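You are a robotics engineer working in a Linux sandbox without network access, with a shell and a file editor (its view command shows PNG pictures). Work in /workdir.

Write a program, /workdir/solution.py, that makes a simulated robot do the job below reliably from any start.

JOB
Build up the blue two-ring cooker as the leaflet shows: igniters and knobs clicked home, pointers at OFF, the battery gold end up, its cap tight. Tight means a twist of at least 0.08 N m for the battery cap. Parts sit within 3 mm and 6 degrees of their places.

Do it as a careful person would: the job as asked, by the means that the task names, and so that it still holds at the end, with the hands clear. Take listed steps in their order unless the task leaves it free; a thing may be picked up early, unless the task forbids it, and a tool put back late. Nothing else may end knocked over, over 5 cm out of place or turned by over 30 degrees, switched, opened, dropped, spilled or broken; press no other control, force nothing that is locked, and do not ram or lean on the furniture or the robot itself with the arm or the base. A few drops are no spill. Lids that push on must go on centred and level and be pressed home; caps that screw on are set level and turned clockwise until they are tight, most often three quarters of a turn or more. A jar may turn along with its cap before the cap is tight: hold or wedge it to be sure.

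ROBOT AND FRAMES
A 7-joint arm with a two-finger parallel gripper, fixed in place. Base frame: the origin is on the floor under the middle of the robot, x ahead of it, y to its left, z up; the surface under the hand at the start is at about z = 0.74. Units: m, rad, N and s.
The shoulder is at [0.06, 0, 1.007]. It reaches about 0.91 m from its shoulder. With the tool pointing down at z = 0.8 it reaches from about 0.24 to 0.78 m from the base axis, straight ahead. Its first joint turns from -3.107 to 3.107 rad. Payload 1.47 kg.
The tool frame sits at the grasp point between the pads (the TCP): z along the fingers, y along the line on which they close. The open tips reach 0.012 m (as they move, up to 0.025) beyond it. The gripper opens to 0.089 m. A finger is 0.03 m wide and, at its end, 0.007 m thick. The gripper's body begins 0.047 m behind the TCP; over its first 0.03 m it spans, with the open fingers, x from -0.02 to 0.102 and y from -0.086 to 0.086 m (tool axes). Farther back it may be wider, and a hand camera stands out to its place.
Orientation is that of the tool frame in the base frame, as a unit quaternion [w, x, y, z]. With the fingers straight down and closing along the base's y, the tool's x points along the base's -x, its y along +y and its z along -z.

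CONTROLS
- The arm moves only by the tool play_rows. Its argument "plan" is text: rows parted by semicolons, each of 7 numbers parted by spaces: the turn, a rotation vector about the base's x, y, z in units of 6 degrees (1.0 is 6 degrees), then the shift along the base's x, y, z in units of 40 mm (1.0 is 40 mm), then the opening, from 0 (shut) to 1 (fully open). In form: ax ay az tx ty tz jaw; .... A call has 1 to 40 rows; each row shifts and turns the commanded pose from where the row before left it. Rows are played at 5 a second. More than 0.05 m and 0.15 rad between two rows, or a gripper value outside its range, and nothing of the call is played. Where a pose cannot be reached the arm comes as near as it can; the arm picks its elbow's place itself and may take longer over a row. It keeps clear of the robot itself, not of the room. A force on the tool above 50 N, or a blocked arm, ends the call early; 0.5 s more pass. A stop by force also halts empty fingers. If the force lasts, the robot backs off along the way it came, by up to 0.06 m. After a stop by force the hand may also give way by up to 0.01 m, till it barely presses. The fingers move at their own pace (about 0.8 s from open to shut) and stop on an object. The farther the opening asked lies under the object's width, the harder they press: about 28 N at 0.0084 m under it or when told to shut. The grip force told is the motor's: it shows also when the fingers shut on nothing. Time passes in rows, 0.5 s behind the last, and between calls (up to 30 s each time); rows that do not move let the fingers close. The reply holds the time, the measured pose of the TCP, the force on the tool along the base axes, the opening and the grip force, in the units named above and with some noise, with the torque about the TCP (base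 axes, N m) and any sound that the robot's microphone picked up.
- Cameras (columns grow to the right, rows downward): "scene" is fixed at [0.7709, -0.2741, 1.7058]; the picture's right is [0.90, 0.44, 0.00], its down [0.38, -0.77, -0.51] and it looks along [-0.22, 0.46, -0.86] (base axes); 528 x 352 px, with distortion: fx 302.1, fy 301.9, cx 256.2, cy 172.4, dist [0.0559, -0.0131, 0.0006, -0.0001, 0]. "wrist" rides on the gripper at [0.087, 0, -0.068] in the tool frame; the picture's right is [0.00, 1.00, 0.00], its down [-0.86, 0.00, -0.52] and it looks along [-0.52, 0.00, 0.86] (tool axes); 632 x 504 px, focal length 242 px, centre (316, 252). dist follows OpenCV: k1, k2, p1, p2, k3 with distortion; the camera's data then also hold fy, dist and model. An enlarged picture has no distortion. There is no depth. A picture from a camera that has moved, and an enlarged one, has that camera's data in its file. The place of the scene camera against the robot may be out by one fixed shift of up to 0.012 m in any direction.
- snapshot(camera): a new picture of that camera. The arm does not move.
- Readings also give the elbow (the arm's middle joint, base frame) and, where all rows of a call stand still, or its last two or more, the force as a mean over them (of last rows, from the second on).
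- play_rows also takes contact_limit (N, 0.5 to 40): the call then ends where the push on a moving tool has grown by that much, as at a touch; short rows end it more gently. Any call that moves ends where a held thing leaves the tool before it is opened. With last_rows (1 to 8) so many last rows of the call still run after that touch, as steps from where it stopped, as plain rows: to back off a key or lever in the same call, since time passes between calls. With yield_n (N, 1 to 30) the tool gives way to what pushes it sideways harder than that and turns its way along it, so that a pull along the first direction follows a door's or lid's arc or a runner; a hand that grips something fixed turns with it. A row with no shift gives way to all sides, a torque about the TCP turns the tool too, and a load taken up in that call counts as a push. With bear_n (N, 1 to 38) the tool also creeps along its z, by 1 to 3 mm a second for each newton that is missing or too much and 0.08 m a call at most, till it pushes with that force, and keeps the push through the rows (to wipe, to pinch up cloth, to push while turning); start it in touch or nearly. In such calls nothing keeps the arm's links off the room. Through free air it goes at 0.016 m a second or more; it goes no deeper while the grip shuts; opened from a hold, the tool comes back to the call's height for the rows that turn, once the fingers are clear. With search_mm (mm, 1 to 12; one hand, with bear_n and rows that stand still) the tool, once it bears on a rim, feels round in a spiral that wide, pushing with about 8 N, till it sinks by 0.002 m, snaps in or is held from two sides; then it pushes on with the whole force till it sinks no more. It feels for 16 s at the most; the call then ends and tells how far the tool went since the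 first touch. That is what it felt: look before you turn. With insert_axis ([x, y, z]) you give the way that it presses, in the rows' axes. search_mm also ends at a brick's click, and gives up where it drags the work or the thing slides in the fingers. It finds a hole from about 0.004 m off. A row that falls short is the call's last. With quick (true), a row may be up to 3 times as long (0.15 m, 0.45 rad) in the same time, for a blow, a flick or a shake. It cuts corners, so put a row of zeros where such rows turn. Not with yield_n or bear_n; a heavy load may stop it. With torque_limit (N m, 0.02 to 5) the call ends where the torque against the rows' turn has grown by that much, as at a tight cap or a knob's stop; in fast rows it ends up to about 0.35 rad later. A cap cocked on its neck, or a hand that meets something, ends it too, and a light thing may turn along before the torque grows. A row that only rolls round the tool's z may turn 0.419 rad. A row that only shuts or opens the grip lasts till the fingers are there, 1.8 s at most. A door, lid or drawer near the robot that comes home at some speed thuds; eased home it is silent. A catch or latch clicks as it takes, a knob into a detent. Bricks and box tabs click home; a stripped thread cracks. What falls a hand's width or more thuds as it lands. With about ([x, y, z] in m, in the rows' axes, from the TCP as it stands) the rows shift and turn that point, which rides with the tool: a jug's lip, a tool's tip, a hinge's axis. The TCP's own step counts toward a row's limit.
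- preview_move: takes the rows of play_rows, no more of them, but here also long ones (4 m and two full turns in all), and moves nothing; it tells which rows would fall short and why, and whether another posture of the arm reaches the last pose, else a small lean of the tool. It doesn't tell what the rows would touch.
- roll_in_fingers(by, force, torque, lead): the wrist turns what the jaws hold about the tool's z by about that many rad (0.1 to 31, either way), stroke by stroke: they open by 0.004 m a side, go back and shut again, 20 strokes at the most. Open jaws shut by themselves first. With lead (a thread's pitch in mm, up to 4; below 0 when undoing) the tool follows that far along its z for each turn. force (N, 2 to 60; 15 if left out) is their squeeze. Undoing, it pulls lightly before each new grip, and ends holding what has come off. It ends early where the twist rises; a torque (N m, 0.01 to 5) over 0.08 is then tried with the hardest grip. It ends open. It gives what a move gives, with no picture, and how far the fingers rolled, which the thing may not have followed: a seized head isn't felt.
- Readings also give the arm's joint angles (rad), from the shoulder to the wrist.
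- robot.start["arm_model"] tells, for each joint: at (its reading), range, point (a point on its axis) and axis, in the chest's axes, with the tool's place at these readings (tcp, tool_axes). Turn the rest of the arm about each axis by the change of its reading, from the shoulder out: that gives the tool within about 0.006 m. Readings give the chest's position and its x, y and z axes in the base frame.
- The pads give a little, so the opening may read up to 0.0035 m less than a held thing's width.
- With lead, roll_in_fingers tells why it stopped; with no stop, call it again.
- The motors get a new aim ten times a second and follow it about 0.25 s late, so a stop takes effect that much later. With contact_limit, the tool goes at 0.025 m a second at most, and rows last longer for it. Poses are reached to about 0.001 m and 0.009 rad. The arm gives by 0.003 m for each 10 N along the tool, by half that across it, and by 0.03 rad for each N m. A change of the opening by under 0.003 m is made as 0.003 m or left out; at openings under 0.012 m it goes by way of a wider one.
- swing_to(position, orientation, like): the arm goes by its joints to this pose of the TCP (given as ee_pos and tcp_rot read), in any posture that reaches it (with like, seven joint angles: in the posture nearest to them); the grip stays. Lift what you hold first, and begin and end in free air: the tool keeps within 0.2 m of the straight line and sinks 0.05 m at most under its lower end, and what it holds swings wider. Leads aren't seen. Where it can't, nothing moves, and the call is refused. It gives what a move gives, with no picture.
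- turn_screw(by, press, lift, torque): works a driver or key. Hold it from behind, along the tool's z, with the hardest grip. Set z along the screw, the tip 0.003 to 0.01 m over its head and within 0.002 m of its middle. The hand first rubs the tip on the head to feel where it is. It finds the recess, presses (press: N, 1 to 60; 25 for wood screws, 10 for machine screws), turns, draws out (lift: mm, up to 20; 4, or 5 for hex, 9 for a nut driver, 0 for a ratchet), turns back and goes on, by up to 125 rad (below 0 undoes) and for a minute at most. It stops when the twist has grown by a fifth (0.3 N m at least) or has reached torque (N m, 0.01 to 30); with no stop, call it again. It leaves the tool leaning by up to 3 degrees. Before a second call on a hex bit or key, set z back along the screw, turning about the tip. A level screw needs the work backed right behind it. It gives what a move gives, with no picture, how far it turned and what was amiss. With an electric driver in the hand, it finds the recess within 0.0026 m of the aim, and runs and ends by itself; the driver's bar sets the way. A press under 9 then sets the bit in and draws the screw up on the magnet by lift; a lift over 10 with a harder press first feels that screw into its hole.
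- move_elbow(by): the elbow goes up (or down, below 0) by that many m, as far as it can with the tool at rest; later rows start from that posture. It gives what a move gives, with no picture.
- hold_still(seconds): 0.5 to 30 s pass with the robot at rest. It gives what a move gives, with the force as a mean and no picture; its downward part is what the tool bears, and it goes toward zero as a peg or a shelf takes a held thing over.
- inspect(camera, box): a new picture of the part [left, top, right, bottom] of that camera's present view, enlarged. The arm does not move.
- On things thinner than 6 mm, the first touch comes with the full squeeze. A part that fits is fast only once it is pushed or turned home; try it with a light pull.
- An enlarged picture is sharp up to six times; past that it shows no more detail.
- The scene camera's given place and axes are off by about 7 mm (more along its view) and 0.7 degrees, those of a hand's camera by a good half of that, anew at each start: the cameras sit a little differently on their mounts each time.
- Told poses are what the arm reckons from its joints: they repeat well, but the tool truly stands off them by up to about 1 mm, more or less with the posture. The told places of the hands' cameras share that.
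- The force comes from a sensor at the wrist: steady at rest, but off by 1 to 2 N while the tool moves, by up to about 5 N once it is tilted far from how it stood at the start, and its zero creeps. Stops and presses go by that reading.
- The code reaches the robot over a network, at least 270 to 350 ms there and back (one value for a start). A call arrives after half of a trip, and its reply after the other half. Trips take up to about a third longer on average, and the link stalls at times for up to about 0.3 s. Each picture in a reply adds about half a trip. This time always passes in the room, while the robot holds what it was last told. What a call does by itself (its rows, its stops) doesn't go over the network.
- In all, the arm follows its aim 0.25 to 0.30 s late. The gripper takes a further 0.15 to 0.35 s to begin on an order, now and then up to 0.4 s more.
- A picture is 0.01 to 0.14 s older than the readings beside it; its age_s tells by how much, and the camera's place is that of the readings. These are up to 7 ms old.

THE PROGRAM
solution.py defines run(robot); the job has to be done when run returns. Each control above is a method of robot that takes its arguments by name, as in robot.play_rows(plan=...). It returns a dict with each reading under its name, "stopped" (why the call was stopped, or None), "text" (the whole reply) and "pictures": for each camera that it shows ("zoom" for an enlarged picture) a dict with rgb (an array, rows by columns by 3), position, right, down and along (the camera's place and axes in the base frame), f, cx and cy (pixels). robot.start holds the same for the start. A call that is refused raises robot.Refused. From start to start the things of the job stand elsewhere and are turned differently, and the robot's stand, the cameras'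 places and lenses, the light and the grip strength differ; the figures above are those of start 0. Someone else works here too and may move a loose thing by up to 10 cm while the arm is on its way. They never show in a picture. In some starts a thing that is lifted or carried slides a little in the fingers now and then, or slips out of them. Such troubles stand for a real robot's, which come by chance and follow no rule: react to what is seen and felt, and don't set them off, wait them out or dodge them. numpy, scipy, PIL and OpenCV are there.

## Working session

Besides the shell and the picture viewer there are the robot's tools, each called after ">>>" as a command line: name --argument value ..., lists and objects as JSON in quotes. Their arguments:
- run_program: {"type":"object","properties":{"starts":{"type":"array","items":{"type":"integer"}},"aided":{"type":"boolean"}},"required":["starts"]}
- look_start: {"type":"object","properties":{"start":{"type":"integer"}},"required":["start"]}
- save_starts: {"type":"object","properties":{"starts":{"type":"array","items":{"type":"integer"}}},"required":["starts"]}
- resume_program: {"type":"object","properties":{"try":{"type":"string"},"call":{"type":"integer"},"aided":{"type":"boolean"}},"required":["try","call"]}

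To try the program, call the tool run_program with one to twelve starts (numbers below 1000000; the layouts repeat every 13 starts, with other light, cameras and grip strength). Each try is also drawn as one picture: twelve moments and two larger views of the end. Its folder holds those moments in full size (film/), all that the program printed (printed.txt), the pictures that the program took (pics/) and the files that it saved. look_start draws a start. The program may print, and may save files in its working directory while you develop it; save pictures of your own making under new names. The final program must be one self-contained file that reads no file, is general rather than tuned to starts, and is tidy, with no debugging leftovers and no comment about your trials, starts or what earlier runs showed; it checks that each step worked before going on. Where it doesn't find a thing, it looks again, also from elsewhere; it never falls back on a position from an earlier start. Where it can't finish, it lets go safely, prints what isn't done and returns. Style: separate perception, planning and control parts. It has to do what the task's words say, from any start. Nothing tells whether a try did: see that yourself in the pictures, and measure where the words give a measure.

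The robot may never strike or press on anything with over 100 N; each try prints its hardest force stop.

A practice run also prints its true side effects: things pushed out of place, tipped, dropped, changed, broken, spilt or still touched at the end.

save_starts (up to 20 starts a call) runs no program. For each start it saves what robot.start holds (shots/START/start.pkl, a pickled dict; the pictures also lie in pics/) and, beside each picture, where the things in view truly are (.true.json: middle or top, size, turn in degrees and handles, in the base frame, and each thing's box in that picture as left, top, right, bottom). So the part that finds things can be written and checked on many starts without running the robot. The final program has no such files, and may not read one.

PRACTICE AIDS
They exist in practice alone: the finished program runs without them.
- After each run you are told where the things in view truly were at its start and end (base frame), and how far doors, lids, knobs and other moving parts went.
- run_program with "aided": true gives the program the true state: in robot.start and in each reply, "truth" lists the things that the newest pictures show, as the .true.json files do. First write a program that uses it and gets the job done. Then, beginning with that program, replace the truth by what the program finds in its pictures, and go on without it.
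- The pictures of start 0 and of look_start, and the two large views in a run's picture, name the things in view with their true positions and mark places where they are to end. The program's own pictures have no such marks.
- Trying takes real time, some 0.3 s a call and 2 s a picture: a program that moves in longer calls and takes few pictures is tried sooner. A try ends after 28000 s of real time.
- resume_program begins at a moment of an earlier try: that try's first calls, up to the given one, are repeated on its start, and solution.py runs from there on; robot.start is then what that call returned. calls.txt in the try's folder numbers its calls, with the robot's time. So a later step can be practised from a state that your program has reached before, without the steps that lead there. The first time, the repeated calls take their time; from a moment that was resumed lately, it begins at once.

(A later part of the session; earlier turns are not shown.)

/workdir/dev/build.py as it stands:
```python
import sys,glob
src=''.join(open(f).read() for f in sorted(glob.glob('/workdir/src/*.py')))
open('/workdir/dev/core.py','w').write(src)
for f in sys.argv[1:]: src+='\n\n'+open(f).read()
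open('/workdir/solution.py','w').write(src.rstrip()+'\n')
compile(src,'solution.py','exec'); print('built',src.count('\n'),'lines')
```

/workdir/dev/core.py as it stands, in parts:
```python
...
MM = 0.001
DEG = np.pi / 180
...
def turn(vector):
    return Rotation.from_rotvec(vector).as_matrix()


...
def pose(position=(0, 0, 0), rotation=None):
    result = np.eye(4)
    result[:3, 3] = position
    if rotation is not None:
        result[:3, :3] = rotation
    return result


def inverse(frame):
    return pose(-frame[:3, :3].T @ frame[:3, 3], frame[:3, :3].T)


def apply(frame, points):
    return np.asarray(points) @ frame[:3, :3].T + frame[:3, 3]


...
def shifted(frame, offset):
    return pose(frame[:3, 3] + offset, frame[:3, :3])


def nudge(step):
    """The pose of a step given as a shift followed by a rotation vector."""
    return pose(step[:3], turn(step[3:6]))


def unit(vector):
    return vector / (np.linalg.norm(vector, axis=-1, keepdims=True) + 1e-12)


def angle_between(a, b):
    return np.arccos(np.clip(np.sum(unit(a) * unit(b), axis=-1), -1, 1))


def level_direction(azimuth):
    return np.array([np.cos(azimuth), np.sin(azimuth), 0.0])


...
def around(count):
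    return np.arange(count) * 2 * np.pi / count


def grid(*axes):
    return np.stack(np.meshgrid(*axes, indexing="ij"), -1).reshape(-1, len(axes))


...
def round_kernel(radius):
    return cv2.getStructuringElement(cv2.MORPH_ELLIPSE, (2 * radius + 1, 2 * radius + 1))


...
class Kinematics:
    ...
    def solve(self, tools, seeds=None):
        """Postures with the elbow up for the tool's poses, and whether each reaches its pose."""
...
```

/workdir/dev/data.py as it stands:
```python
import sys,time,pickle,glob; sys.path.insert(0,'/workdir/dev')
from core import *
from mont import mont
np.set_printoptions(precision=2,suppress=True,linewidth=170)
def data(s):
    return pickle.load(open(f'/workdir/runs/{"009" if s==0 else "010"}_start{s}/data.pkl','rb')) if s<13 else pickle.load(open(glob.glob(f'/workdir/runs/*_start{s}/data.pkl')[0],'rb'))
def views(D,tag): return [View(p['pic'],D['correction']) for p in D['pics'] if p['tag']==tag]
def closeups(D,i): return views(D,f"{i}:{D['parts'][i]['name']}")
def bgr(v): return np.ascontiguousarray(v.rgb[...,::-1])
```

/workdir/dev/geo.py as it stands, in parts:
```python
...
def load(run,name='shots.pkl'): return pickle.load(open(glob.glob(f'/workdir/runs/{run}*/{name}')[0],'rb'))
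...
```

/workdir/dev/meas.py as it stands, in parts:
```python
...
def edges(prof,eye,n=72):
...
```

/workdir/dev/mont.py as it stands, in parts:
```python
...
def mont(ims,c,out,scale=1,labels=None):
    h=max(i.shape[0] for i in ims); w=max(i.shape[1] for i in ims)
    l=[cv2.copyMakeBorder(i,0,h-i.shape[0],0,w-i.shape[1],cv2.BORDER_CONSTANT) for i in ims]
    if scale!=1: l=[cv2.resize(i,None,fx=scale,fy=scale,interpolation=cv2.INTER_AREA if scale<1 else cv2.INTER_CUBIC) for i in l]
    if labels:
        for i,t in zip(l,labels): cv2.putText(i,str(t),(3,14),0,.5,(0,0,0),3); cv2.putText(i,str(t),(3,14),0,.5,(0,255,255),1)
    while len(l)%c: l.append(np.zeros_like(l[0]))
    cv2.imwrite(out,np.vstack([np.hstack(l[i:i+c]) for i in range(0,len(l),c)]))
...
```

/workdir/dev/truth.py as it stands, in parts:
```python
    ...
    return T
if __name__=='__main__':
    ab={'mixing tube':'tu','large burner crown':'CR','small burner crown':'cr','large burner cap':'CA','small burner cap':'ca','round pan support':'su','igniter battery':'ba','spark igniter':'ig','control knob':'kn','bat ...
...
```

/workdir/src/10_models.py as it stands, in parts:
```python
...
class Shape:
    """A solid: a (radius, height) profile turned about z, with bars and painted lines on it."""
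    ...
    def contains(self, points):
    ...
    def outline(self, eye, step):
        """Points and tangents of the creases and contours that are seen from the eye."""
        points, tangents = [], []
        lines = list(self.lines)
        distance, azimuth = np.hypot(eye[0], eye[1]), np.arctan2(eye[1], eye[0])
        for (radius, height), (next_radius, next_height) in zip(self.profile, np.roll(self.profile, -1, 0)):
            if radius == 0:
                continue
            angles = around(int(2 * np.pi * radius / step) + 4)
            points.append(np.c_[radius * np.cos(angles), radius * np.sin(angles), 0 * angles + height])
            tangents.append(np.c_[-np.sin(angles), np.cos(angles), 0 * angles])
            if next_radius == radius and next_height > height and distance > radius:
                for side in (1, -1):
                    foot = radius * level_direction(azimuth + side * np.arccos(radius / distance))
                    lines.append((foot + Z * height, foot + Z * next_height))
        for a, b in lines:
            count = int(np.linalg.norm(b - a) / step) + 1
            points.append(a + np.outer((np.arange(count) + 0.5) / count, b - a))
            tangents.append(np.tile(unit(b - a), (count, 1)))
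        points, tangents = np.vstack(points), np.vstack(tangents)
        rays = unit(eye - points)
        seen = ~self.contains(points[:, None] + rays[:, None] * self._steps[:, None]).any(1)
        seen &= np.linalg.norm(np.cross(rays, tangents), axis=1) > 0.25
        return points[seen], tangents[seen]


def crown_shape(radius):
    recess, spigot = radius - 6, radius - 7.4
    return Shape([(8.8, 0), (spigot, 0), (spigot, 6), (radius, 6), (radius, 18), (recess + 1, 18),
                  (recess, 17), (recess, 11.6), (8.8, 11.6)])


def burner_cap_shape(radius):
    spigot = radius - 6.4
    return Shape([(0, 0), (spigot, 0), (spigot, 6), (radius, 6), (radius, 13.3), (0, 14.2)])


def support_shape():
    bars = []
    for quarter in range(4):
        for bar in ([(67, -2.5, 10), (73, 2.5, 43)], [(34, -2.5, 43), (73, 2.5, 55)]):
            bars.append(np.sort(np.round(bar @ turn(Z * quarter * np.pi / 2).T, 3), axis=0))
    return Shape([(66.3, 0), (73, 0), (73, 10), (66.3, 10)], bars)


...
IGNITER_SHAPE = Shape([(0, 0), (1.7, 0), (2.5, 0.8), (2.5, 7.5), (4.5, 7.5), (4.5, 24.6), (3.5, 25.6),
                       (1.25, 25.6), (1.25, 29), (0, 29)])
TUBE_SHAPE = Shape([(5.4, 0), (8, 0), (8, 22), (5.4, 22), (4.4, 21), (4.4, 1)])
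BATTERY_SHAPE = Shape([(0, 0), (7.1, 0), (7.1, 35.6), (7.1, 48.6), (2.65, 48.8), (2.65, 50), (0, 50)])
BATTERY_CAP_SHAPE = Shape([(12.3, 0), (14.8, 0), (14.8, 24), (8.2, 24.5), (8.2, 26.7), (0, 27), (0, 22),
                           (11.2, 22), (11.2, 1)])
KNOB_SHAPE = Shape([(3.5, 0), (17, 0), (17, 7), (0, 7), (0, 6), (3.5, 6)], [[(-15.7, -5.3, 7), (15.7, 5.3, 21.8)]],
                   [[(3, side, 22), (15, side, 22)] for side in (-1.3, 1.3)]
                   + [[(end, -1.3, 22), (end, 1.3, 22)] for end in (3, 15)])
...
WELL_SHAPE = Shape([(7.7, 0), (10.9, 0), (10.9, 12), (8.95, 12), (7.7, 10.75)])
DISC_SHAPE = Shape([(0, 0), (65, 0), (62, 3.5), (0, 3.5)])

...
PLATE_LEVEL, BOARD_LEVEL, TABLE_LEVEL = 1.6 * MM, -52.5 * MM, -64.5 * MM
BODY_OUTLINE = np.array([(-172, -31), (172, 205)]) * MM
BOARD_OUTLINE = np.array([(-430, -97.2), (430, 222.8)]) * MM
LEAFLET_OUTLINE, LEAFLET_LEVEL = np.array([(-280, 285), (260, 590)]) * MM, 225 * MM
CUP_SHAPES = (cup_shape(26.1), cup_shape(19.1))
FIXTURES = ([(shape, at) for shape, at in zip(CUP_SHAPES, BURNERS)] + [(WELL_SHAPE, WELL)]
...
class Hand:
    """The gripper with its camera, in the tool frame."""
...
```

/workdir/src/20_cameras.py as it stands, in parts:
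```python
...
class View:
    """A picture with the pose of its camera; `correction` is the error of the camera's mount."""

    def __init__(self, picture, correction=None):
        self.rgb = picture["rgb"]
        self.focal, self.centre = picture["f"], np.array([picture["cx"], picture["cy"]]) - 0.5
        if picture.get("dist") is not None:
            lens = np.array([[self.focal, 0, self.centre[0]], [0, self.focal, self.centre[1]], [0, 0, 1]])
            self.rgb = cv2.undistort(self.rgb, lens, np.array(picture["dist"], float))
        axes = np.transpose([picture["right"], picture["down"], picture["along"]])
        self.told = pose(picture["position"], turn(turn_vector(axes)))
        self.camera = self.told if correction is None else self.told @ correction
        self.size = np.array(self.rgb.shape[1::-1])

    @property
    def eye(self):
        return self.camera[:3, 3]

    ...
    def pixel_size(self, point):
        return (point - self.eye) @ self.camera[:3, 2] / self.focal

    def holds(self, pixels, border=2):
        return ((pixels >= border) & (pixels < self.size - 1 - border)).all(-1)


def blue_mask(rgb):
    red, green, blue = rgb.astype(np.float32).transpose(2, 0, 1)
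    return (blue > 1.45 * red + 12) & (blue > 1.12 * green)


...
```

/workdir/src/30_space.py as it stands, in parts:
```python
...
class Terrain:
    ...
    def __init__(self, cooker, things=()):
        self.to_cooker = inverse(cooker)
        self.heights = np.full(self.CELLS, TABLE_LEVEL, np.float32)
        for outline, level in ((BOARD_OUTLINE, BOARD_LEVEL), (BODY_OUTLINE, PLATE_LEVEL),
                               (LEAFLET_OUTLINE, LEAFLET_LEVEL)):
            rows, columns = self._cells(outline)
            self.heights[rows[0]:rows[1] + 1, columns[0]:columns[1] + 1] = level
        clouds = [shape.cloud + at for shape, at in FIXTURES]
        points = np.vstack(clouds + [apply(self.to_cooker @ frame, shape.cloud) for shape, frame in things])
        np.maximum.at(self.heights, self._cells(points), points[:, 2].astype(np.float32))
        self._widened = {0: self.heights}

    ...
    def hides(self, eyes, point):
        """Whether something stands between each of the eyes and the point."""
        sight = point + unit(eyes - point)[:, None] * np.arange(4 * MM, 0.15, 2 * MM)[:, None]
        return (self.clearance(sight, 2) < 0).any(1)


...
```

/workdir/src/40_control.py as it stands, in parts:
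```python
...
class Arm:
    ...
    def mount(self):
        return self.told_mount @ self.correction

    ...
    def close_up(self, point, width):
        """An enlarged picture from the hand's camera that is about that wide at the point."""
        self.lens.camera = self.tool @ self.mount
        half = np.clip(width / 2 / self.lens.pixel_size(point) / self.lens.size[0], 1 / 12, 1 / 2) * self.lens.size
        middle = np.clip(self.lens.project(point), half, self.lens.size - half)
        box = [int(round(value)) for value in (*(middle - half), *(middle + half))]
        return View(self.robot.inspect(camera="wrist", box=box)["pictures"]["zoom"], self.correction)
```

View /workdir/dev/a.png

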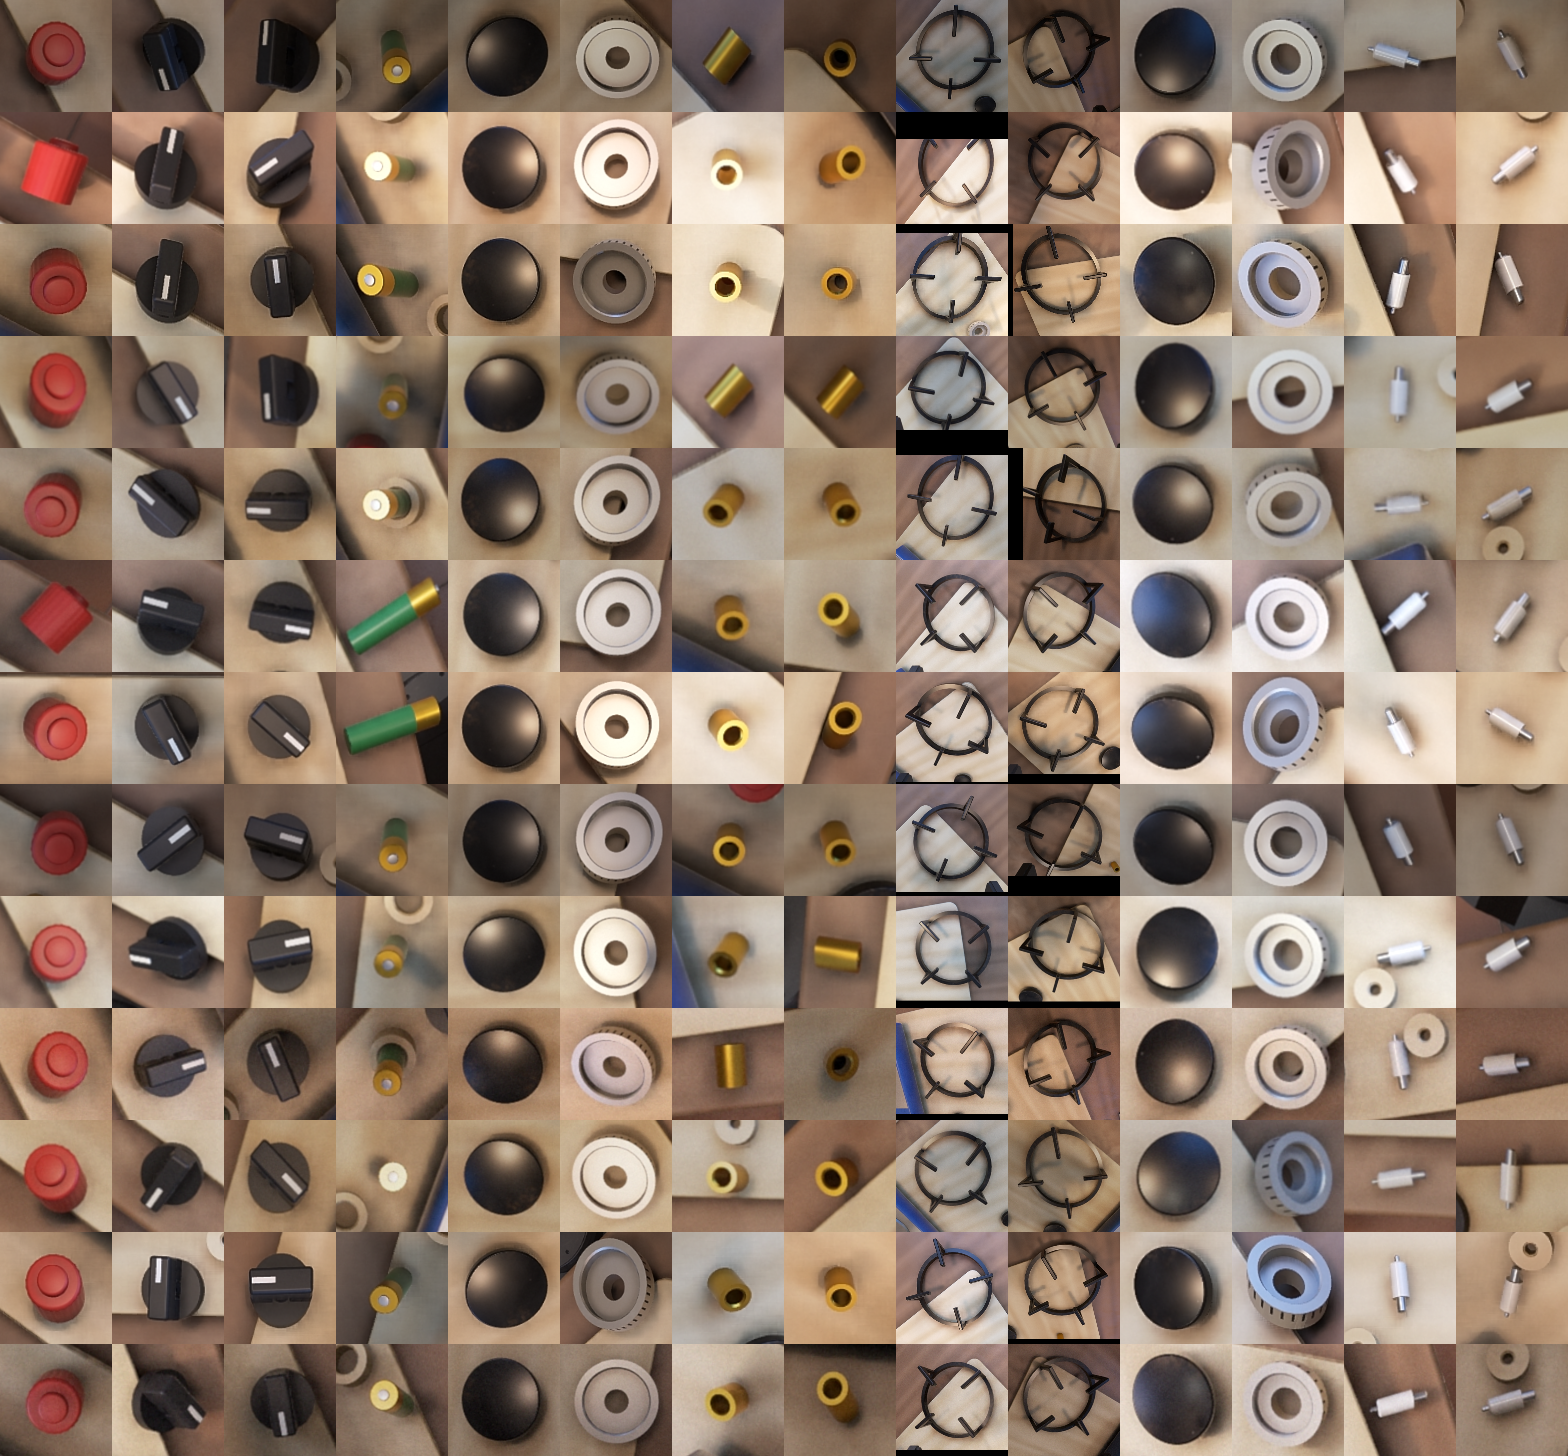

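```bash
cd /workdir; python3 - <<'E'
s=open('/workdir/src/10_models.py').read()
s=s.replace('''        points, tangents = np.vstack(points), np.vstack(tangents)
        rays = unit(eye - points)
        seen = ~self.contains(points[:, None] + rays[:, None] * self._steps[:, None]).any(1)
        seen &= np.linalg.norm(np.cross(rays, tangents), axis=1) > 0.25
        return points[seen], tangents[seen]
''','''        points, tangents = np.vstack(points), np.vstack(tangents)
        seen = self.shows(eye, points) & (abs(np.sum(unit(eye - points) * tangents, axis=1)) < 0.97)
        return points[seen], tangents[seen]

    def shows(self, eye, points):
        return ~self.contains(points[:, None] + unit(eye - points)[:, None] * self._steps[:, None]).any(1)
''')
s=s.replace('''LEAFLET_OUTLINE, LEAFLET_LEVEL = np.array([(-280, 285), (260, 590)]) * MM, 225 * MM
''','''LEAFLET_STEPS = [(np.array([(-280, front), (260, 590)]) * MM, level * MM)
                 for front, level in ((260, 30), (300, 120), (340, 215))]
''')
s=s.replace('''DISC_SHAPE = ''','''HOLDER_SHAPES = (Shape([(2.9, 0), (10, 0), (10, 14), (2.9, 14)]), Shape([(7.9, 0), (13, 0), (13, 14), (7.9, 14)]))
DISC_SHAPE = ''')
open('/workdir/src/10_models.py','w').write(s)
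s=open('/workdir/src/30_space.py').read()
s=s.replace('''        for outline, level in ((BOARD_OUTLINE, BOARD_LEVEL), (BODY_OUTLINE, PLATE_LEVEL),
                               (LEAFLET_OUTLINE, LEAFLET_LEVEL)):''','''        for outline, level in ((BOARD_OUTLINE, BOARD_LEVEL), (BODY_OUTLINE, PLATE_LEVEL), *LEAFLET_STEPS):''')
open('/workdir/src/30_space.py','w').write(s)
s=open('/workdir/src/20_cameras.py').read()
s=s.replace('''    """A picture with the pose of its camera; `correction` is the error of the camera's mount."""

    def __init__(self, picture, correction=None):
        self.rgb = picture["rgb"]
''','''    """A picture with the pose of its camera; `correction` is the error of the camera's mount."""

    def __init__(self, picture, correction=None, mount=None, gap=Hand.OPEN):
        self.rgb, self.gap = picture["rgb"], gap
''')
s=s.replace('''        self.size = np.array(self.rgb.shape[1::-1])
''','''        self.tool = None if mount is None else self.told @ inverse(mount)
        self.size = np.array(self.rgb.shape[1::-1])
''')
s=s.replace('''def blue_mask(''','''    def shows(self, points):
        """Which of the points are in the picture and not behind the hand."""
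        to_tool = inverse(self.tool)
        behind = Hand.hides(apply(to_tool, self.eye), apply(to_tool, points), self.gap, 0.6 * MM)
        return self.holds(self.project(points)) & ~behind


def blue_mask(''').replace(".all(-1)\n\n\n    def shows",".all(-1)\n\n    def shows")
open('/workdir/src/20_cameras.py','w').write(s)
s=open('/workdir/src/40_control.py').read()
s=s.replace('''return View(self.robot.inspect(camera="wrist", box=box)["pictures"]["zoom"], self.correction)''','''picture = self.robot.inspect(camera="wrist", box=box)["pictures"]["zoom"]
        return View(picture, self.correction, self.told_mount, self.gap)''')
open('/workdir/src/40_control.py','w').write(s)
s=open('/workdir/dev/data.py').read()
s=s.replace("View(p['pic'],D['correction'])","View(p['pic'],D['correction'],D['mount'])")
open('/workdir/dev/data.py','w').write(s)
E
cat > src/12_kinds.py <<'E'
def upright(yaws=(0,)):
    return list(turn(np.outer(yaws, Z)))


def leaning(angle, count, yaws=(0,), sweep=2 * np.pi):
    return [turn(level_direction(azimuth) * angle * DEG) @ rotation
            for azimuth in around(count) * sweep / (2 * np.pi) for rotation in upright(yaws)]


def band(radius, heights, count=8):
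    return np.array([radius * level_direction(azimuth) + Z * height
                     for height in heights for azimuth in around(count)]) * MM


@dataclass(eq=False)
class Kind:
    """One sort of part: its shape, the rotations it may rest in, and patches of colour on it."""

    name: str
    shape: Shape
    rests: list
    patches: list
    count: int = 1


DISC_RESTS = upright() + leaning(12, 6) + leaning(24, 12) + leaning(36, 18)
KNOB_YAWS, SUPPORT_YAWS = around(20), around(22) / 4


def crown_kind(name, radius):
    return Kind(name, crown_shape(radius), DISC_RESTS, [("pale", band(radius - 2.5, [18], 16))])


def burner_cap_kind(name, radius):
    return Kind(name, burner_cap_shape(radius), DISC_RESTS, [("dark", band(radius - 3, [13.5], 16))])


IGNITER = Kind("igniter", IGNITER_SHAPE, upright() + leaning(90, 36), [("pale", band(4.5, [11, 16, 21]))], 2)
TUBE = Kind("mixing tube", TUBE_SHAPE, upright() + leaning(90, 18, sweep=np.pi),
            [("brass", np.r_[band(8, [4, 11, 18]), band(6.7, [0, 22])])], 2)
CROWNS = (crown_kind("large crown", 29), crown_kind("small crown", 22))
BURNER_CAPS = (burner_cap_kind("large burner cap", 29), burner_cap_kind("small burner cap", 22))
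SUPPORT = Kind("pan support", support_shape(), upright(SUPPORT_YAWS) + leaning(8.5, 8, SUPPORT_YAWS),
               [("dark", np.r_[band(69.6, [10], 20), band(45, [55], 4), band(62, [55], 4)])], 2)
BATTERY = Kind("battery", BATTERY_SHAPE, upright() + leaning(90, 40),
               [("green", band(7.1, [18, 24, 30])), ("brass", np.r_[band(7.1, [39, 45]), band(5, [48.8])])])
BATTERY_CAP = Kind("battery cap", BATTERY_CAP_SHAPE, upright() + leaning(90, 30),
                   [("red", np.r_[band(14.8, [5, 12, 19]), band(11, [24.4])])])
KNOB = Kind("knob", KNOB_SHAPE, upright(KNOB_YAWS) + leaning(27, 10, KNOB_YAWS) + leaning(39, 14, KNOB_YAWS),
            [("dark", np.r_[band(14, [7], 12), np.array([(x, 0, 22) for x in (-13, -9, -5)]) * MM]),
             ("stripe", np.array([(x, 0, 22) for x in (6, 9, 12)]) * MM)], 2)
HOLDERS = tuple(Kind("holder", shape, upright(), [], count) for shape, count in zip(HOLDER_SHAPES, (2, 1)))
KINDS = (SUPPORT, *BURNER_CAPS, *CROWNS, BATTERY_CAP, KNOB, BATTERY, TUBE, *HOLDERS, IGNITER)


E
cat > src/22_matching.py <<'E'
# ======================================================================================
# Perception: matching shapes to pictures
# ======================================================================================

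def ramp(values, low, high):
    return np.clip((values - low) / (high - low), 0, 1)


def colour_maps(rgb, pixel):
    """How well each pixel fits each of the parts' colours, from 0 to 1."""
    return {}


class Cutout:
    """A view's surroundings of a point, at a scale that suits a shape, with its edges and colours."""

    BINS = 12

    def __init__(self, view, point, reach, shape):
        self.view = view
        native = view.pixel_size(point)
        self.pixel = max(min(shape.size / 170, 0.6 * MM), 0.8 * native)
        self.scale = native / self.pixel
        half = int(1.1 * (reach + shape.size / 2) / self.pixel) + 8
        self.origin = view.project(point) - half / self.scale
        image = cv2.GaussianBlur(view.rgb.astype(np.float32), (0, 0), max(0.3, 0.45 / self.scale))
        warp = np.c_[np.eye(2) * self.scale, -self.origin * self.scale]
        self.image = cv2.warpAffine(image, warp, (2 * half + 1, 2 * half + 1), borderMode=cv2.BORDER_REPLICATE)
        self.edges = self._find_edges()
        self.colours = colour_maps(self.image, self.pixel)

    def _find_edges(self):
        """Per pixel: how surely a sharp edge runs there, times 1 and the cosine and sine of its doubled angle."""
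        levels = np.log(self.image + 45)

        def gradient(blur):
            smooth = cv2.GaussianBlur(levels, (0, 0), blur)
            across, down = (cv2.Sobel(smooth, cv2.CV_32F, *order, scale=1 / 8) for order in ((1, 0), (0, 1)))
            cosine, sine = (across ** 2 - down ** 2).mean(2), (2 * across * down).mean(2)
            return np.sqrt(np.hypot(cosine, sine)), cosine, sine

        size, cosine, sine = gradient(0.8)
        sharp = np.maximum(0, size - 0.8 * cv2.GaussianBlur(size, (0, 0), 2.5))
        floor = max(0.004, 1.6 * np.median(size))
        strength = sharp ** 2 / (sharp ** 2 + floor ** 2) * (size / (cv2.dilate(size, np.ones((3, 3))) + 1e-9)) ** 2
        return np.dstack([strength, strength * cosine / (size ** 2 + 1e-12), strength * sine / (size ** 2 + 1e-12)])

    def project(self, points):
        return (self.view.project(points) - self.origin) * self.scale

    def outline(self, shape, frame, step, hidden):
        """The shape's visible edges: their points in space, their pixels and their normals in the picture."""
        points, tangents = shape.outline(apply(inverse(frame), self.view.eye), step)
        points, tangents = apply(frame, points), tangents @ frame[:3, :3].T
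        if hidden is not None:
            seen = self.view.shows(points) & ~hidden(self.view.eye, points)
            points, tangents = points[seen], tangents[seen]
        pixels = self.project(points)
        along = unit(self.project(points + 0.1 * MM * tangents) - pixels)
        return points, pixels, along[:, ::-1] * [1, -1]

    def responses(self, pixels, normals, offsets):
        """How surely an edge with each normal lies at each offset along that normal."""
        spots = (pixels[:, None] + normals[:, None] * offsets[:, None]).astype(np.float32)
        strength, cosine, sine = cv2.remap(self.edges, spots, None, cv2.INTER_LINEAR).transpose(2, 0, 1)
        agreement = cosine * (normals[:, :1] ** 2 - normals[:, 1:] ** 2) + sine * 2 * normals[:, :1] * normals[:, 1:]
        return strength * np.maximum(0, agreement / (strength + 1e-6)) ** 4

    def coarse_edges(self, factor):
        """Maps, smaller by the factor, of how surely an edge of each direction runs nearby."""
        strength, cosine, sine = self.edges.transpose(2, 0, 1)
        maps = []
        for angle in around(self.BINS):
            agreement = np.maximum(0, (cosine * np.cos(angle) + sine * np.sin(angle)) / (strength + 1e-6))
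            response = cv2.GaussianBlur((strength * agreement ** 3).astype(np.float32), (0, 0), 0.7)
            spread = cv2.GaussianBlur(cv2.dilate(response, round_kernel(factor // 2 + 1)), (0, 0), 0.6 * factor)
            maps.append(spread[::factor, ::factor])
        return np.array(maps)


def nothing_hides(eye, points):
    return np.zeros(len(points), bool)


def rough_poses(kind, cutouts, point, reach, levels, rests):
    """The best few of all the poses in which the part could rest on one of the levels near the point."""
    shape = kind.shape
    cell = min(shape.size / 45, 2.2 * MM)
    across = np.arange(-reach, reach + cell / 2, cell)
    offsets = grid(across, across, np.array(levels) - levels[0])
    layers = []
    for cutout in cutouts:
        factor = max(1, round(cell / cutout.pixel))
        maps = [cutout.coarse_edges(factor), [cv2.blur(cutout.colours[colour], (factor, factor))[::factor, ::factor]
                                              for colour, _ in kind.patches]]
        layers.append((cutout, factor, np.concatenate([part for part in maps if len(part)])))
    found = []
    for rotation in rests:
        middle = np.r_[point[:2], levels[0] - ((shape.sparse - shape.middle) @ rotation[2]).min()]
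        frame = pose(middle - rotation @ shape.middle, rotation)
        total = 0
        for cutout, factor, maps in layers:
            _, pixels, normals = cutout.outline(shape, frame, 2 * cell, None)
            bins = np.round(np.arctan2(normals[:, 1], normals[:, 0]) / np.pi * cutout.BINS).astype(int) % cutout.BINS
            weights = np.full(len(bins), 1 / len(bins))
            shifts = np.round((cutout.project(middle + offsets) - cutout.project(middle)) / factor).astype(int)
            low, size = shifts.min(0), np.ptp(shifts, axis=0) + 1
            windows = sliding_window_view(maps, size[::-1], axis=(1, 2))
            corners = np.clip(np.round(pixels / factor).astype(int) + low, 0, np.array(windows.shape[2:0:-1]) - 1)
            scores = np.tensordot(weights.astype(np.float32), windows[bins, corners[:, 1], corners[:, 0]], 1)
            total = total + scores[shifts[:, 1] - low[1], shifts[:, 0] - low[0]]
        found.append((total.max() / len(cutouts), shifted(frame, offsets[total.argmax()])))
    return sorted(found, key=lambda entry: -entry[0])


def refine(shape, frame, cutouts, hidden, spread=None, capture=None):
    """Draws the shape's outline onto the edges of all pictures; gives its pose and each picture's own shift.

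    `spread` tells how far the part may shift along and turn about each of its own axes.
    """
    spread = np.array([10 * MM] * 3 + [0.3] * 3) if spread is None else np.array(spread)
    finest = 1.1 * max(cutout.pixel for cutout in cutouts)
    capture = capture or max(min(shape.size / 30, 3 * MM), 1.5 * finest)
    stiffness = 1 / np.r_[spread, np.full(2 * len(cutouts), 0.35 * MM if len(cutouts) > 1 else 1e-6)] ** 2
    state = np.zeros(len(stiffness))
    for width in np.r_[np.geomspace(capture, finest, 9), finest, finest]:
        normal, pull = np.diag(stiffness), -stiffness * state
        for index, cutout in enumerate(cutouts):
            points, pixels, normals = cutout.outline(shape, frame, shape.size / 50, hidden)
            if len(points) == 0:
                continue
            own = slice(6 + 2 * index, 8 + 2 * index)
            offsets = np.linspace(-2.5, 2.5, int(7 * width / cutout.pixel) + 2) * width / cutout.pixel
            weights = cutout.responses(pixels + state[own] / cutout.pixel, normals, offsets)
            weights *= np.exp(-0.5 * (offsets * cutout.pixel / width) ** 2)
            misses = 1.4 * weights @ offsets / (weights.sum(1) + 1e-6) * cutout.pixel
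            trust = weights.max(1) / (0.2 * len(points)) * 60 / width ** 2
            lever = apply(inverse(frame), points) - shape.middle
            slopes = np.zeros((len(points), len(state)))
            for axis in range(3):
                moved = cutout.project(points + 0.1 * MM * frame[:3, axis]) - pixels
                slopes[:, axis] = np.sum(moved * normals, axis=1) * cutout.pixel / (0.1 * MM)
            slopes[:, 3:6], slopes[:, own] = np.cross(lever, slopes[:, :3]), normals
            normal, pull = normal + slopes.T @ (slopes * trust[:, None]), pull + slopes.T @ (trust * misses)
        step = np.linalg.solve(normal, pull)
        state += step
        frame = frame @ pose(shape.middle) @ nudge(step) @ pose(-shape.middle)
    return frame, state[6:].reshape(-1, 2)


def edge_share(shape, frame, cutout, hidden, shift=np.zeros(2)):
    """The share of the shape's visible outline that the picture bears out, and the length of that outline."""
    _, pixels, normals = cutout.outline(shape, frame, shape.size / 70, hidden)
    if len(pixels) < 10:
        return 0.0, 0
    offsets = np.linspace(-1.5, 1.5, 7)
    responses = cutout.responses(pixels + shift / cutout.pixel, normals, offsets) * np.exp(-0.12 * offsets ** 2)
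    return float(responses.max(1).mean()), len(pixels)


E
cat > dev/t_close.py <<'E'
import sys; sys.path.insert(0,'/workdir/dev')
from data import *
from multiprocessing import Pool
NAMES={'mixing tube':TUBE,'large burner crown':CROWNS[0],'small burner crown':CROWNS[1],'large burner cap':BURNER_CAPS[0],'small burner cap':BURNER_CAPS[1],'round pan support':SUPPORT,'igniter battery':BATTERY,'spark igniter':IGNITER,'control knob':KNOB,'battery cap':BATTERY_CAP}
def draw(c,shape,frame,shift=np.zeros(2),size=150):
    k=size/c.image.shape[0]; im=cv2.resize(np.clip(c.image[...,::-1],0,255).astype(np.uint8),(size,size),interpolation=cv2.INTER_AREA)
    _,px,_=c.outline(shape,frame,shape.size/60,nothing_hides)
    for u in (px+shift/c.pixel+.5)*k: 
        if 0<=u[0]<size and 0<=u[1]<size: im[int(u[1]),int(u[0])]=(0,255,0)
    return im
E
cat > dev/t1.py <<'E'
from t_close import *
for k in KINDS: k.patches=[]
def one(s):
    D=data(s); out=[]
    for i,t in enumerate(D['parts']):
        k=NAMES[t['name']]; V=closeups(D,i)[:2]; p=np.array(t['centre'])+[.002,-.002,0]; t0=time.time()
        C=[Cutout(v,p,6*MM,k.shape) for v in V]
        R=rough_poses(k,C,p,6*MM,[.74,.752],k.rests); t1=time.time(); res=[]
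        for sc,f in R[:6]:
            g,sh=refine(k.shape,f,C,nothing_hides)
            res.append((np.mean([edge_share(k.shape,g,c,nothing_hides,x)[0] for c,x in zip(C,sh)]),g,sh))
        j=int(np.argmax([r[0] for r in res])); sc,g,sh=res[j]
        mid=apply(g,Z*t['size'][2]/2); tilt=angle_between(g[:3,2],Z)/DEG
        out.append(dict(s=s,i=i,name=t['name'],sc=sc,err=(mid-t['centre'])*1000,tilt=tilt,tt=t['tilt'],j=j,t=(t1-t0,time.time()-t1),frame=g,sh=sh,im=np.hstack([draw(c,k.shape,g,x) for c,x in zip(C,sh)])))
    return out
if __name__=='__main__':
    R=sum(Pool(2).map(one,range(13)),[]); pickle.dump(R,open('/workdir/dev/t1.pkl','wb'))
    for n in NAMES:
        r=[x for x in R if x['name']==n]; e=np.array([np.linalg.norm(x['err']) for x in r]); dt=np.array([abs(x['tilt']-x['tt']) for x in r])
        print(f"{n:20s} score {np.percentile([x['sc'] for x in r],[0,10,50,100])} err {np.percentile(e,[50,90,100])} tilt {np.percentile(dt,[50,90,100])} time {np.mean([x['t'] for x in r],0)} j {np.bincount([x['j'] for x in r])}")
    bad=[x for x in R if np.linalg.norm(x['err'])>1.8 or abs(x['tilt']-x['tt'])>4]
    for x in bad: print(x['s'],x['i'],x['name'],round(x['sc'],2),x['err'],round(x['tilt']),x['tt'])
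    if bad: mont([x['im'] for x in bad],5,'/workdir/dev/a.png',1,[f"{x['s']}.{x['i']}" for x in bad])
E
python3 dev/build.py; cd dev; export OMP_NUM_THREADS=1 OPENBLAS_NUM_THREADS=1; time python3 t1.py
```

```text
built 1037 lines
mixing tube          score [0.56 0.71 0.77 0.8 ] err [1.36 1.79 2.71] tilt [0.15 0.35 0.43] time [0.08 0.26] j [24  0  1  1]
large burner crown   score [0.61 0.61 0.68 0.73] err [1.77 2.28 2.59] tilt [0.18 0.3  0.47] time [0.13 0.48] j [0 1 4 3 2 3]
small burner crown   score [0.6  0.65 0.68 0.7 ] err [2.08 2.47 2.7 ] tilt [0.19 0.48 0.51] time [0.13 0.46] j [1 2 2 2 3 3]
large burner cap     score [0.69 0.7  0.77 0.8 ] err [0.9  1.38 1.78] tilt [0.46 0.7  0.91] time [0.1  0.26] j [5 1 1 3 1 2]
small burner cap     score [0.74 0.75 0.78 0.8 ] err [0.79 1.36 2.01] tilt [0.26 0.42 1.09] time [0.1  0.25] j [1 1 3 3 1 4]
round pan support    score [0.55 0.58 0.61 0.65] err [2.91 3.61 4.06] tilt [0.24 0.47 0.56] time [1.73 0.94] j [4 3 5 4 6 4]
igniter battery      score [0.42 0.56 0.69 0.73] err [0.86 1.57 1.59] tilt [0.29 0.69 1.99] time [0.09 0.19] j [12  0  1]
spark igniter        score [0.47 0.48 0.52 0.58] err [2.32 2.78 3.35] tilt [0.17 0.36 3.38] time [0.11 0.22] j [17  4  3  2]
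control knob         score [0.18 0.52 0.57 0.65] err [ 1.72  2.61 12.47] tilt [ 0.58  1.36 15.23] time [1.18 0.37] j [15  4  4  1  0  2]
battery cap          score [0.58 0.59 0.64 0.69] err [3.9 4.6 4.8] tilt [0.64 1.28 1.57] time [0.1  0.32] j [11  0  0  1  0  1]
0 2 round pan support 0.65 [-0.49 -0.18  2.31] 0 0
0 4 spark igniter 0.52 [-0.88  0.88  1.77] 90 90
0 5 control knob 0.18 [-4.45 -1.61 11.54] 26 41
0 6 battery cap 0.66 [-1.    0.08 -3.77] 1 0
0 9 spark igniter 0.5 [-0.13  0.8   1.91] 90 90
0 11 round pan support 0.61 [-0.23  0.02  1.95] 8 8
1 0 small burner crown 0.65 [ 1.35 -0.21  2.06] 35 35
1 2 round pan support 0.64 [ 0.63 -0.58  2.78] 1 0
1 4 spark igniter 0.5 [1.06 0.57 2.18] 90 90
1 13 round pan support 0.61 [1.1  0.45 2.69] 8 9
2 1 round pan support 0.63 [-0.26  1.45  2.82] 0 0
2 2 small burner crown 0.65 [0.09 1.   1.99] 0 0
2 4 spark igniter 0.53 [0.46 1.57 1.92] 90 90
2 5 control knob 0.6 [0.86 0.41 1.85] 34 34
2 6 battery cap 0.65 [ 0.13  0.32 -3.84] 1 0
2 8 control knob 0.57 [-0.44  0.82  1.72] 0 0
2 9 spark igniter 0.48 [0.38 1.22 1.8 ] 90 90
2 12 round pan support 0.62 [-0.02  0.79  3.22] 0 0
2 13 large burner crown 0.65 [-0.32  1.19  1.5 ] 24 24
3 1 round pan support 0.61 [-0.02  0.2   2.84] 0 0
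3 2 small burner crown 0.68 [ 1.06 -0.06  1.57] 0 0
3 4 spark igniter 0.52 [0.67 0.25 2.19] 90 90
3 5 control knob 0.56 [ 0.61 -0.64  2.41] 1 0
3 6 battery cap 0.58 [-0.9  -1.3  -3.62] 1 0
3 9 spark igniter 0.58 [1.55 0.42 1.58] 90 90
3 10 large burner crown 0.7 [0.43 0.16 1.99] 0 0
3 12 round pan support 0.6 [ 0.49 -0.16  2.22] 8 8
4 1 small burner crown 0.66 [ 1.55 -0.3   0.94] 0 0
4 2 round pan support 0.63 [ 0.4  -0.69  2.4 ] 0 0
4 6 battery cap 0.59 [ 1.19 -0.2  -4.64] 1 0
4 9 spark igniter 0.52 [0.42 0.83 1.83] 90 90
4 13 round pan support 0.58 [1.5  0.41 1.67] 9 9
5 0 small burner crown 0.69 [-0.34 -0.77  1.7 ] 0 0
5 1 round pan support 0.64 [ 0.04 -0.48  2.9 ] 0 0
5 3 spark igniter 0.54 [-0.71 -0.99  2.01] 90 90
5 9 spark igniter 0.54 [-0.24 -0.5   2.34] 90 90
5 11 round pan support 0.58 [0.14 0.09 2.45] 0 0
6 0 small burner crown 0.68 [ 0.8  -0.76  1.76] 35 36
6 2 round pan support 0.62 [ 0.83 -0.66  2.94] 0 0
6 4 spark igniter 0.5 [ 0.63 -0.05  2.46] 90 90
6 6 battery cap 0.66 [ 0.58  0.19 -4.16] 1 0
6 10 spark igniter 0.52 [ 0.66 -0.35  2.33] 90 90
6 12 round pan support 0.63 [0.48 0.05 2.83] 0 0
6 13 large burner crown 0.61 [ 0.47 -0.07  2.04] 0 0
7 0 small burner crown 0.68 [0.15 1.01 1.87] 0 0
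7 1 round pan support 0.63 [-1.39  0.96  2.59] 0 0
7 2 small burner cap 0.74 [-0.73  1.85  0.3 ] 0 0
7 3 spark igniter 0.49 [-0.19  1.18  2.42] 90 90
7 4 control knob 0.61 [-0.34  0.98  1.75] 1 0
7 5 battery cap 0.69 [-0.26  0.65 -3.48] 1 0
7 8 control knob 0.59 [-0.11  1.26  2.33] 1 0
7 9 spark igniter 0.53 [-0.31  1.01  2.09] 90 90
7 12 large burner crown 0.61 [-0.11  0.38  2.11] 0 0
7 13 round pan support 0.6 [-0.54  0.31  2.85] 9 9
8 0 round pan support 0.63 [-0.01 -1.24  2.7 ] 0 0
8 1 small burner crown 0.69 [-0.11 -1.41  1.74] 0 0
8 3 spark igniter 0.5 [ 0.15 -0.75  2.42] 90 90
8 5 control knob 0.6 [ 0.19 -0.65  2.06] 34 34
8 6 battery cap 0.68 [ 0.71 -1.21 -3.8 ] 1 0
8 12 round pan support 0.59 [ 0.06 -0.72  2.82] 0 0
9 0 small burner crown 0.65 [ 0.52 -0.58  2.3 ] 0 0
9 1 mixing tube 0.65 [ 0.84 -0.92  2.41] 90 90
9 2 round pan support 0.58 [ 0.21 -0.81  3.51] 0 0
9 4 spark igniter 0.51 [ 0.4  -0.58  2.75] 90 90
9 5 control knob 0.55 [ 1.15 -0.88  2.38] 0 0
9 6 battery cap 0.62 [ 0.55 -2.28 -2.92] 1 0
9 8 control knob 0.57 [ 0.67 -0.39  2.  ] 0 0
9 9 spark igniter 0.53 [ 1.26 -0.33  2.39] 90 90
9 12 large burner crown 0.68 [ 0.36 -0.43  2.24] 0 0
9 13 round pan support 0.57 [ 0.66 -0.48  3.76] 8 8
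10 3 round pan support 0.6 [0.1  0.06 1.94] 0 0
10 6 battery cap 0.66 [-1.54  0.37 -4.3 ] 0 0
10 11 round pan support 0.61 [-0.3  -0.33  2.52] 0 0
11 1 round pan support 0.64 [-0.1   0.48  2.43] 8 8
11 4 spark igniter 0.52 [0.06 0.2  2.02] 90 90
11 6 battery cap 0.6 [-1.79  1.38 -4.01] 2 0
11 12 round pan support 0.6 [0.18 0.6  2.6 ] 0 0
12 0 small burner crown 0.6 [-0.27  0.32  2.67] 0 0
12 1 round pan support 0.63 [-1.03 -0.93  3.34] 0 0
12 3 spark igniter 0.51 [-0.08  0.54  3.31] 90 90
12 4 control knob 0.55 [ 0.01 -0.59  2.28] 33 33
12 6 battery cap 0.59 [ 0.58 -1.14 -2.93] 0 0
12 8 control knob 0.49 [0.43 0.22 2.45] 1 0
12 9 mixing tube 0.56 [ 0.89 -0.36  2.38] 0 0
12 10 spark igniter 0.51 [-0.03  0.33  2.92] 90 90
12 12 large burner crown 0.62 [-0.04 -0.18  2.58] 0 0
12 13 round pan support 0.55 [ 0.32 -0.41  4.03] 0 0
real	1m28.465s
user	2m42.259s
sys	0m0.760s
```

```bash
cd /workdir/dev; cat > t2.py <<'E'
from t_close import *
R=pickle.load(open('t1.pkl','rb'))
def one(s):
    D=data(s); out=[]
    for x in [r for r in R if r['s']==s and r['sc']>.4]:
        t=D['parts'][x['i']]; k=NAMES[t['name']]; V=closeups(D,x['i']); g=x['frame']; mid=apply(g,Z*t['size'][2]/2)
        # each view alone: ray to the middle, and apparent distance
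        A=np.zeros((3,3)); b=np.zeros(3); fs=[]
        for v in V:
            c=Cutout(v,mid,6*MM,k.shape); f,_=refine(k.shape,g,[c],nothing_hides); m=apply(f,Z*t['size'][2]/2); d=unit(m-v.eye); P=np.eye(3)-np.outer(d,d); A+=P; b+=P@m; fs.append(m)
        m=np.linalg.solve(A,b)
        out.append((t['name'],(m-t['centre'])*1000,[np.linalg.norm(m-v.eye)/np.linalg.norm(f-v.eye) for v,f in zip(V,fs)],s))
    return out
if __name__=='__main__':
    O=sum(Pool(2).map(one,range(13)),[])
    for n in NAMES:
        o=[x for x in O if x[0]==n]; sc=np.concatenate([x[2] for x in o])
        print(f'{n:20s}',np.median([x[1] for x in o],0),np.std([x[1] for x in o],0),'true/model size %',np.percentile((sc-1)*100,[10,50,90]))
    print([round(np.median([x[1][2] for x in O if x[3]==s]),1) for s in range(13)])
E
export OMP_NUM_THREADS=1 OPENBLAS_NUM_THREADS=1; python3 t2.py; python3 - <<'E'
import pickle,numpy as np,cv2,sys
sys.path.insert(0,'.')
from t_close import *
R=pickle.load(open('t1.pkl','rb')); D=data(2); ims=[]
for x in R:
    if x['s']==2 and x['i'] in (1,2,4,5,6,0,3,7):
        k=NAMES[x['name']]; v=closeups(D,x['i'])[0]; c=Cutout(v,apply(x['frame'],k.shape.middle),-k.shape.size*.05,k.shape)
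        im=cv2.resize(np.clip(c.image[...,::-1],0,255).astype(np.uint8),(390,390),interpolation=cv2.INTER_CUBIC); _,px,_=c.outline(k.shape,x['frame'],k.shape.size/60,nothing_hides)
        for u in (px+x['sh'][0]/c.pixel+.5)*390/c.image.shape[0]: cv2.circle(im,(int(u[0]),int(u[1])),1,(0,255,0),-1)
        ims.append(im)
mont(ims,4,'a.png')
E
```

```text
mixing tube          [ 0.16 -0.03  0.58] [0.58 0.55 0.42] true/model size % [-0.05  0.33  0.75]
large burner crown   [0.03 0.08 0.61] [0.35 0.49 0.32] true/model size % [0.27 0.57 0.73]
small burner crown   [-0.05 -0.3   0.48] [0.6  0.81 0.51] true/model size % [0.16 0.62 0.96]
large burner cap     [ 0.36 -0.06  0.07] [0.57 0.53 0.28] true/model size % [-0.57 -0.3   0.1 ]
small burner cap     [-0.04  0.18 -0.03] [0.42 0.75 0.43] true/model size % [-0.72 -0.48 -0.14]
round pan support    [ 0.12 -0.07  1.37] [0.53 0.57 0.59] true/model size % [0.38 0.54 0.79]
igniter battery      [ 0.18 -0.02  0.84] [0.45 0.68 0.44] true/model size % [-2.33 -1.49 -0.24]
spark igniter        [0.16 0.14 1.05] [0.54 0.69 0.58] true/model size % [0.23 0.81 1.28]
control knob         [0.35 0.01 0.43] [0.6  0.59 0.5 ] true/model size % [0.19 0.65 1.15]
battery cap          [ 0.05 -0.05 -0.5 ] [0.74 0.58 0.9 ] true/model size % [-3.61 -2.49 -1.24]
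[np.float64(0.8), np.float64(0.5), np.float64(0.6), np.float64(0.4), np.float64(0.4), np.float64(0.5), np.float64(0.6), np.float64(0.7), np.float64(0.7), np.float64(1.4), np.float64(-0.1), np.float64(0.4), np.float64(1.4)]
```

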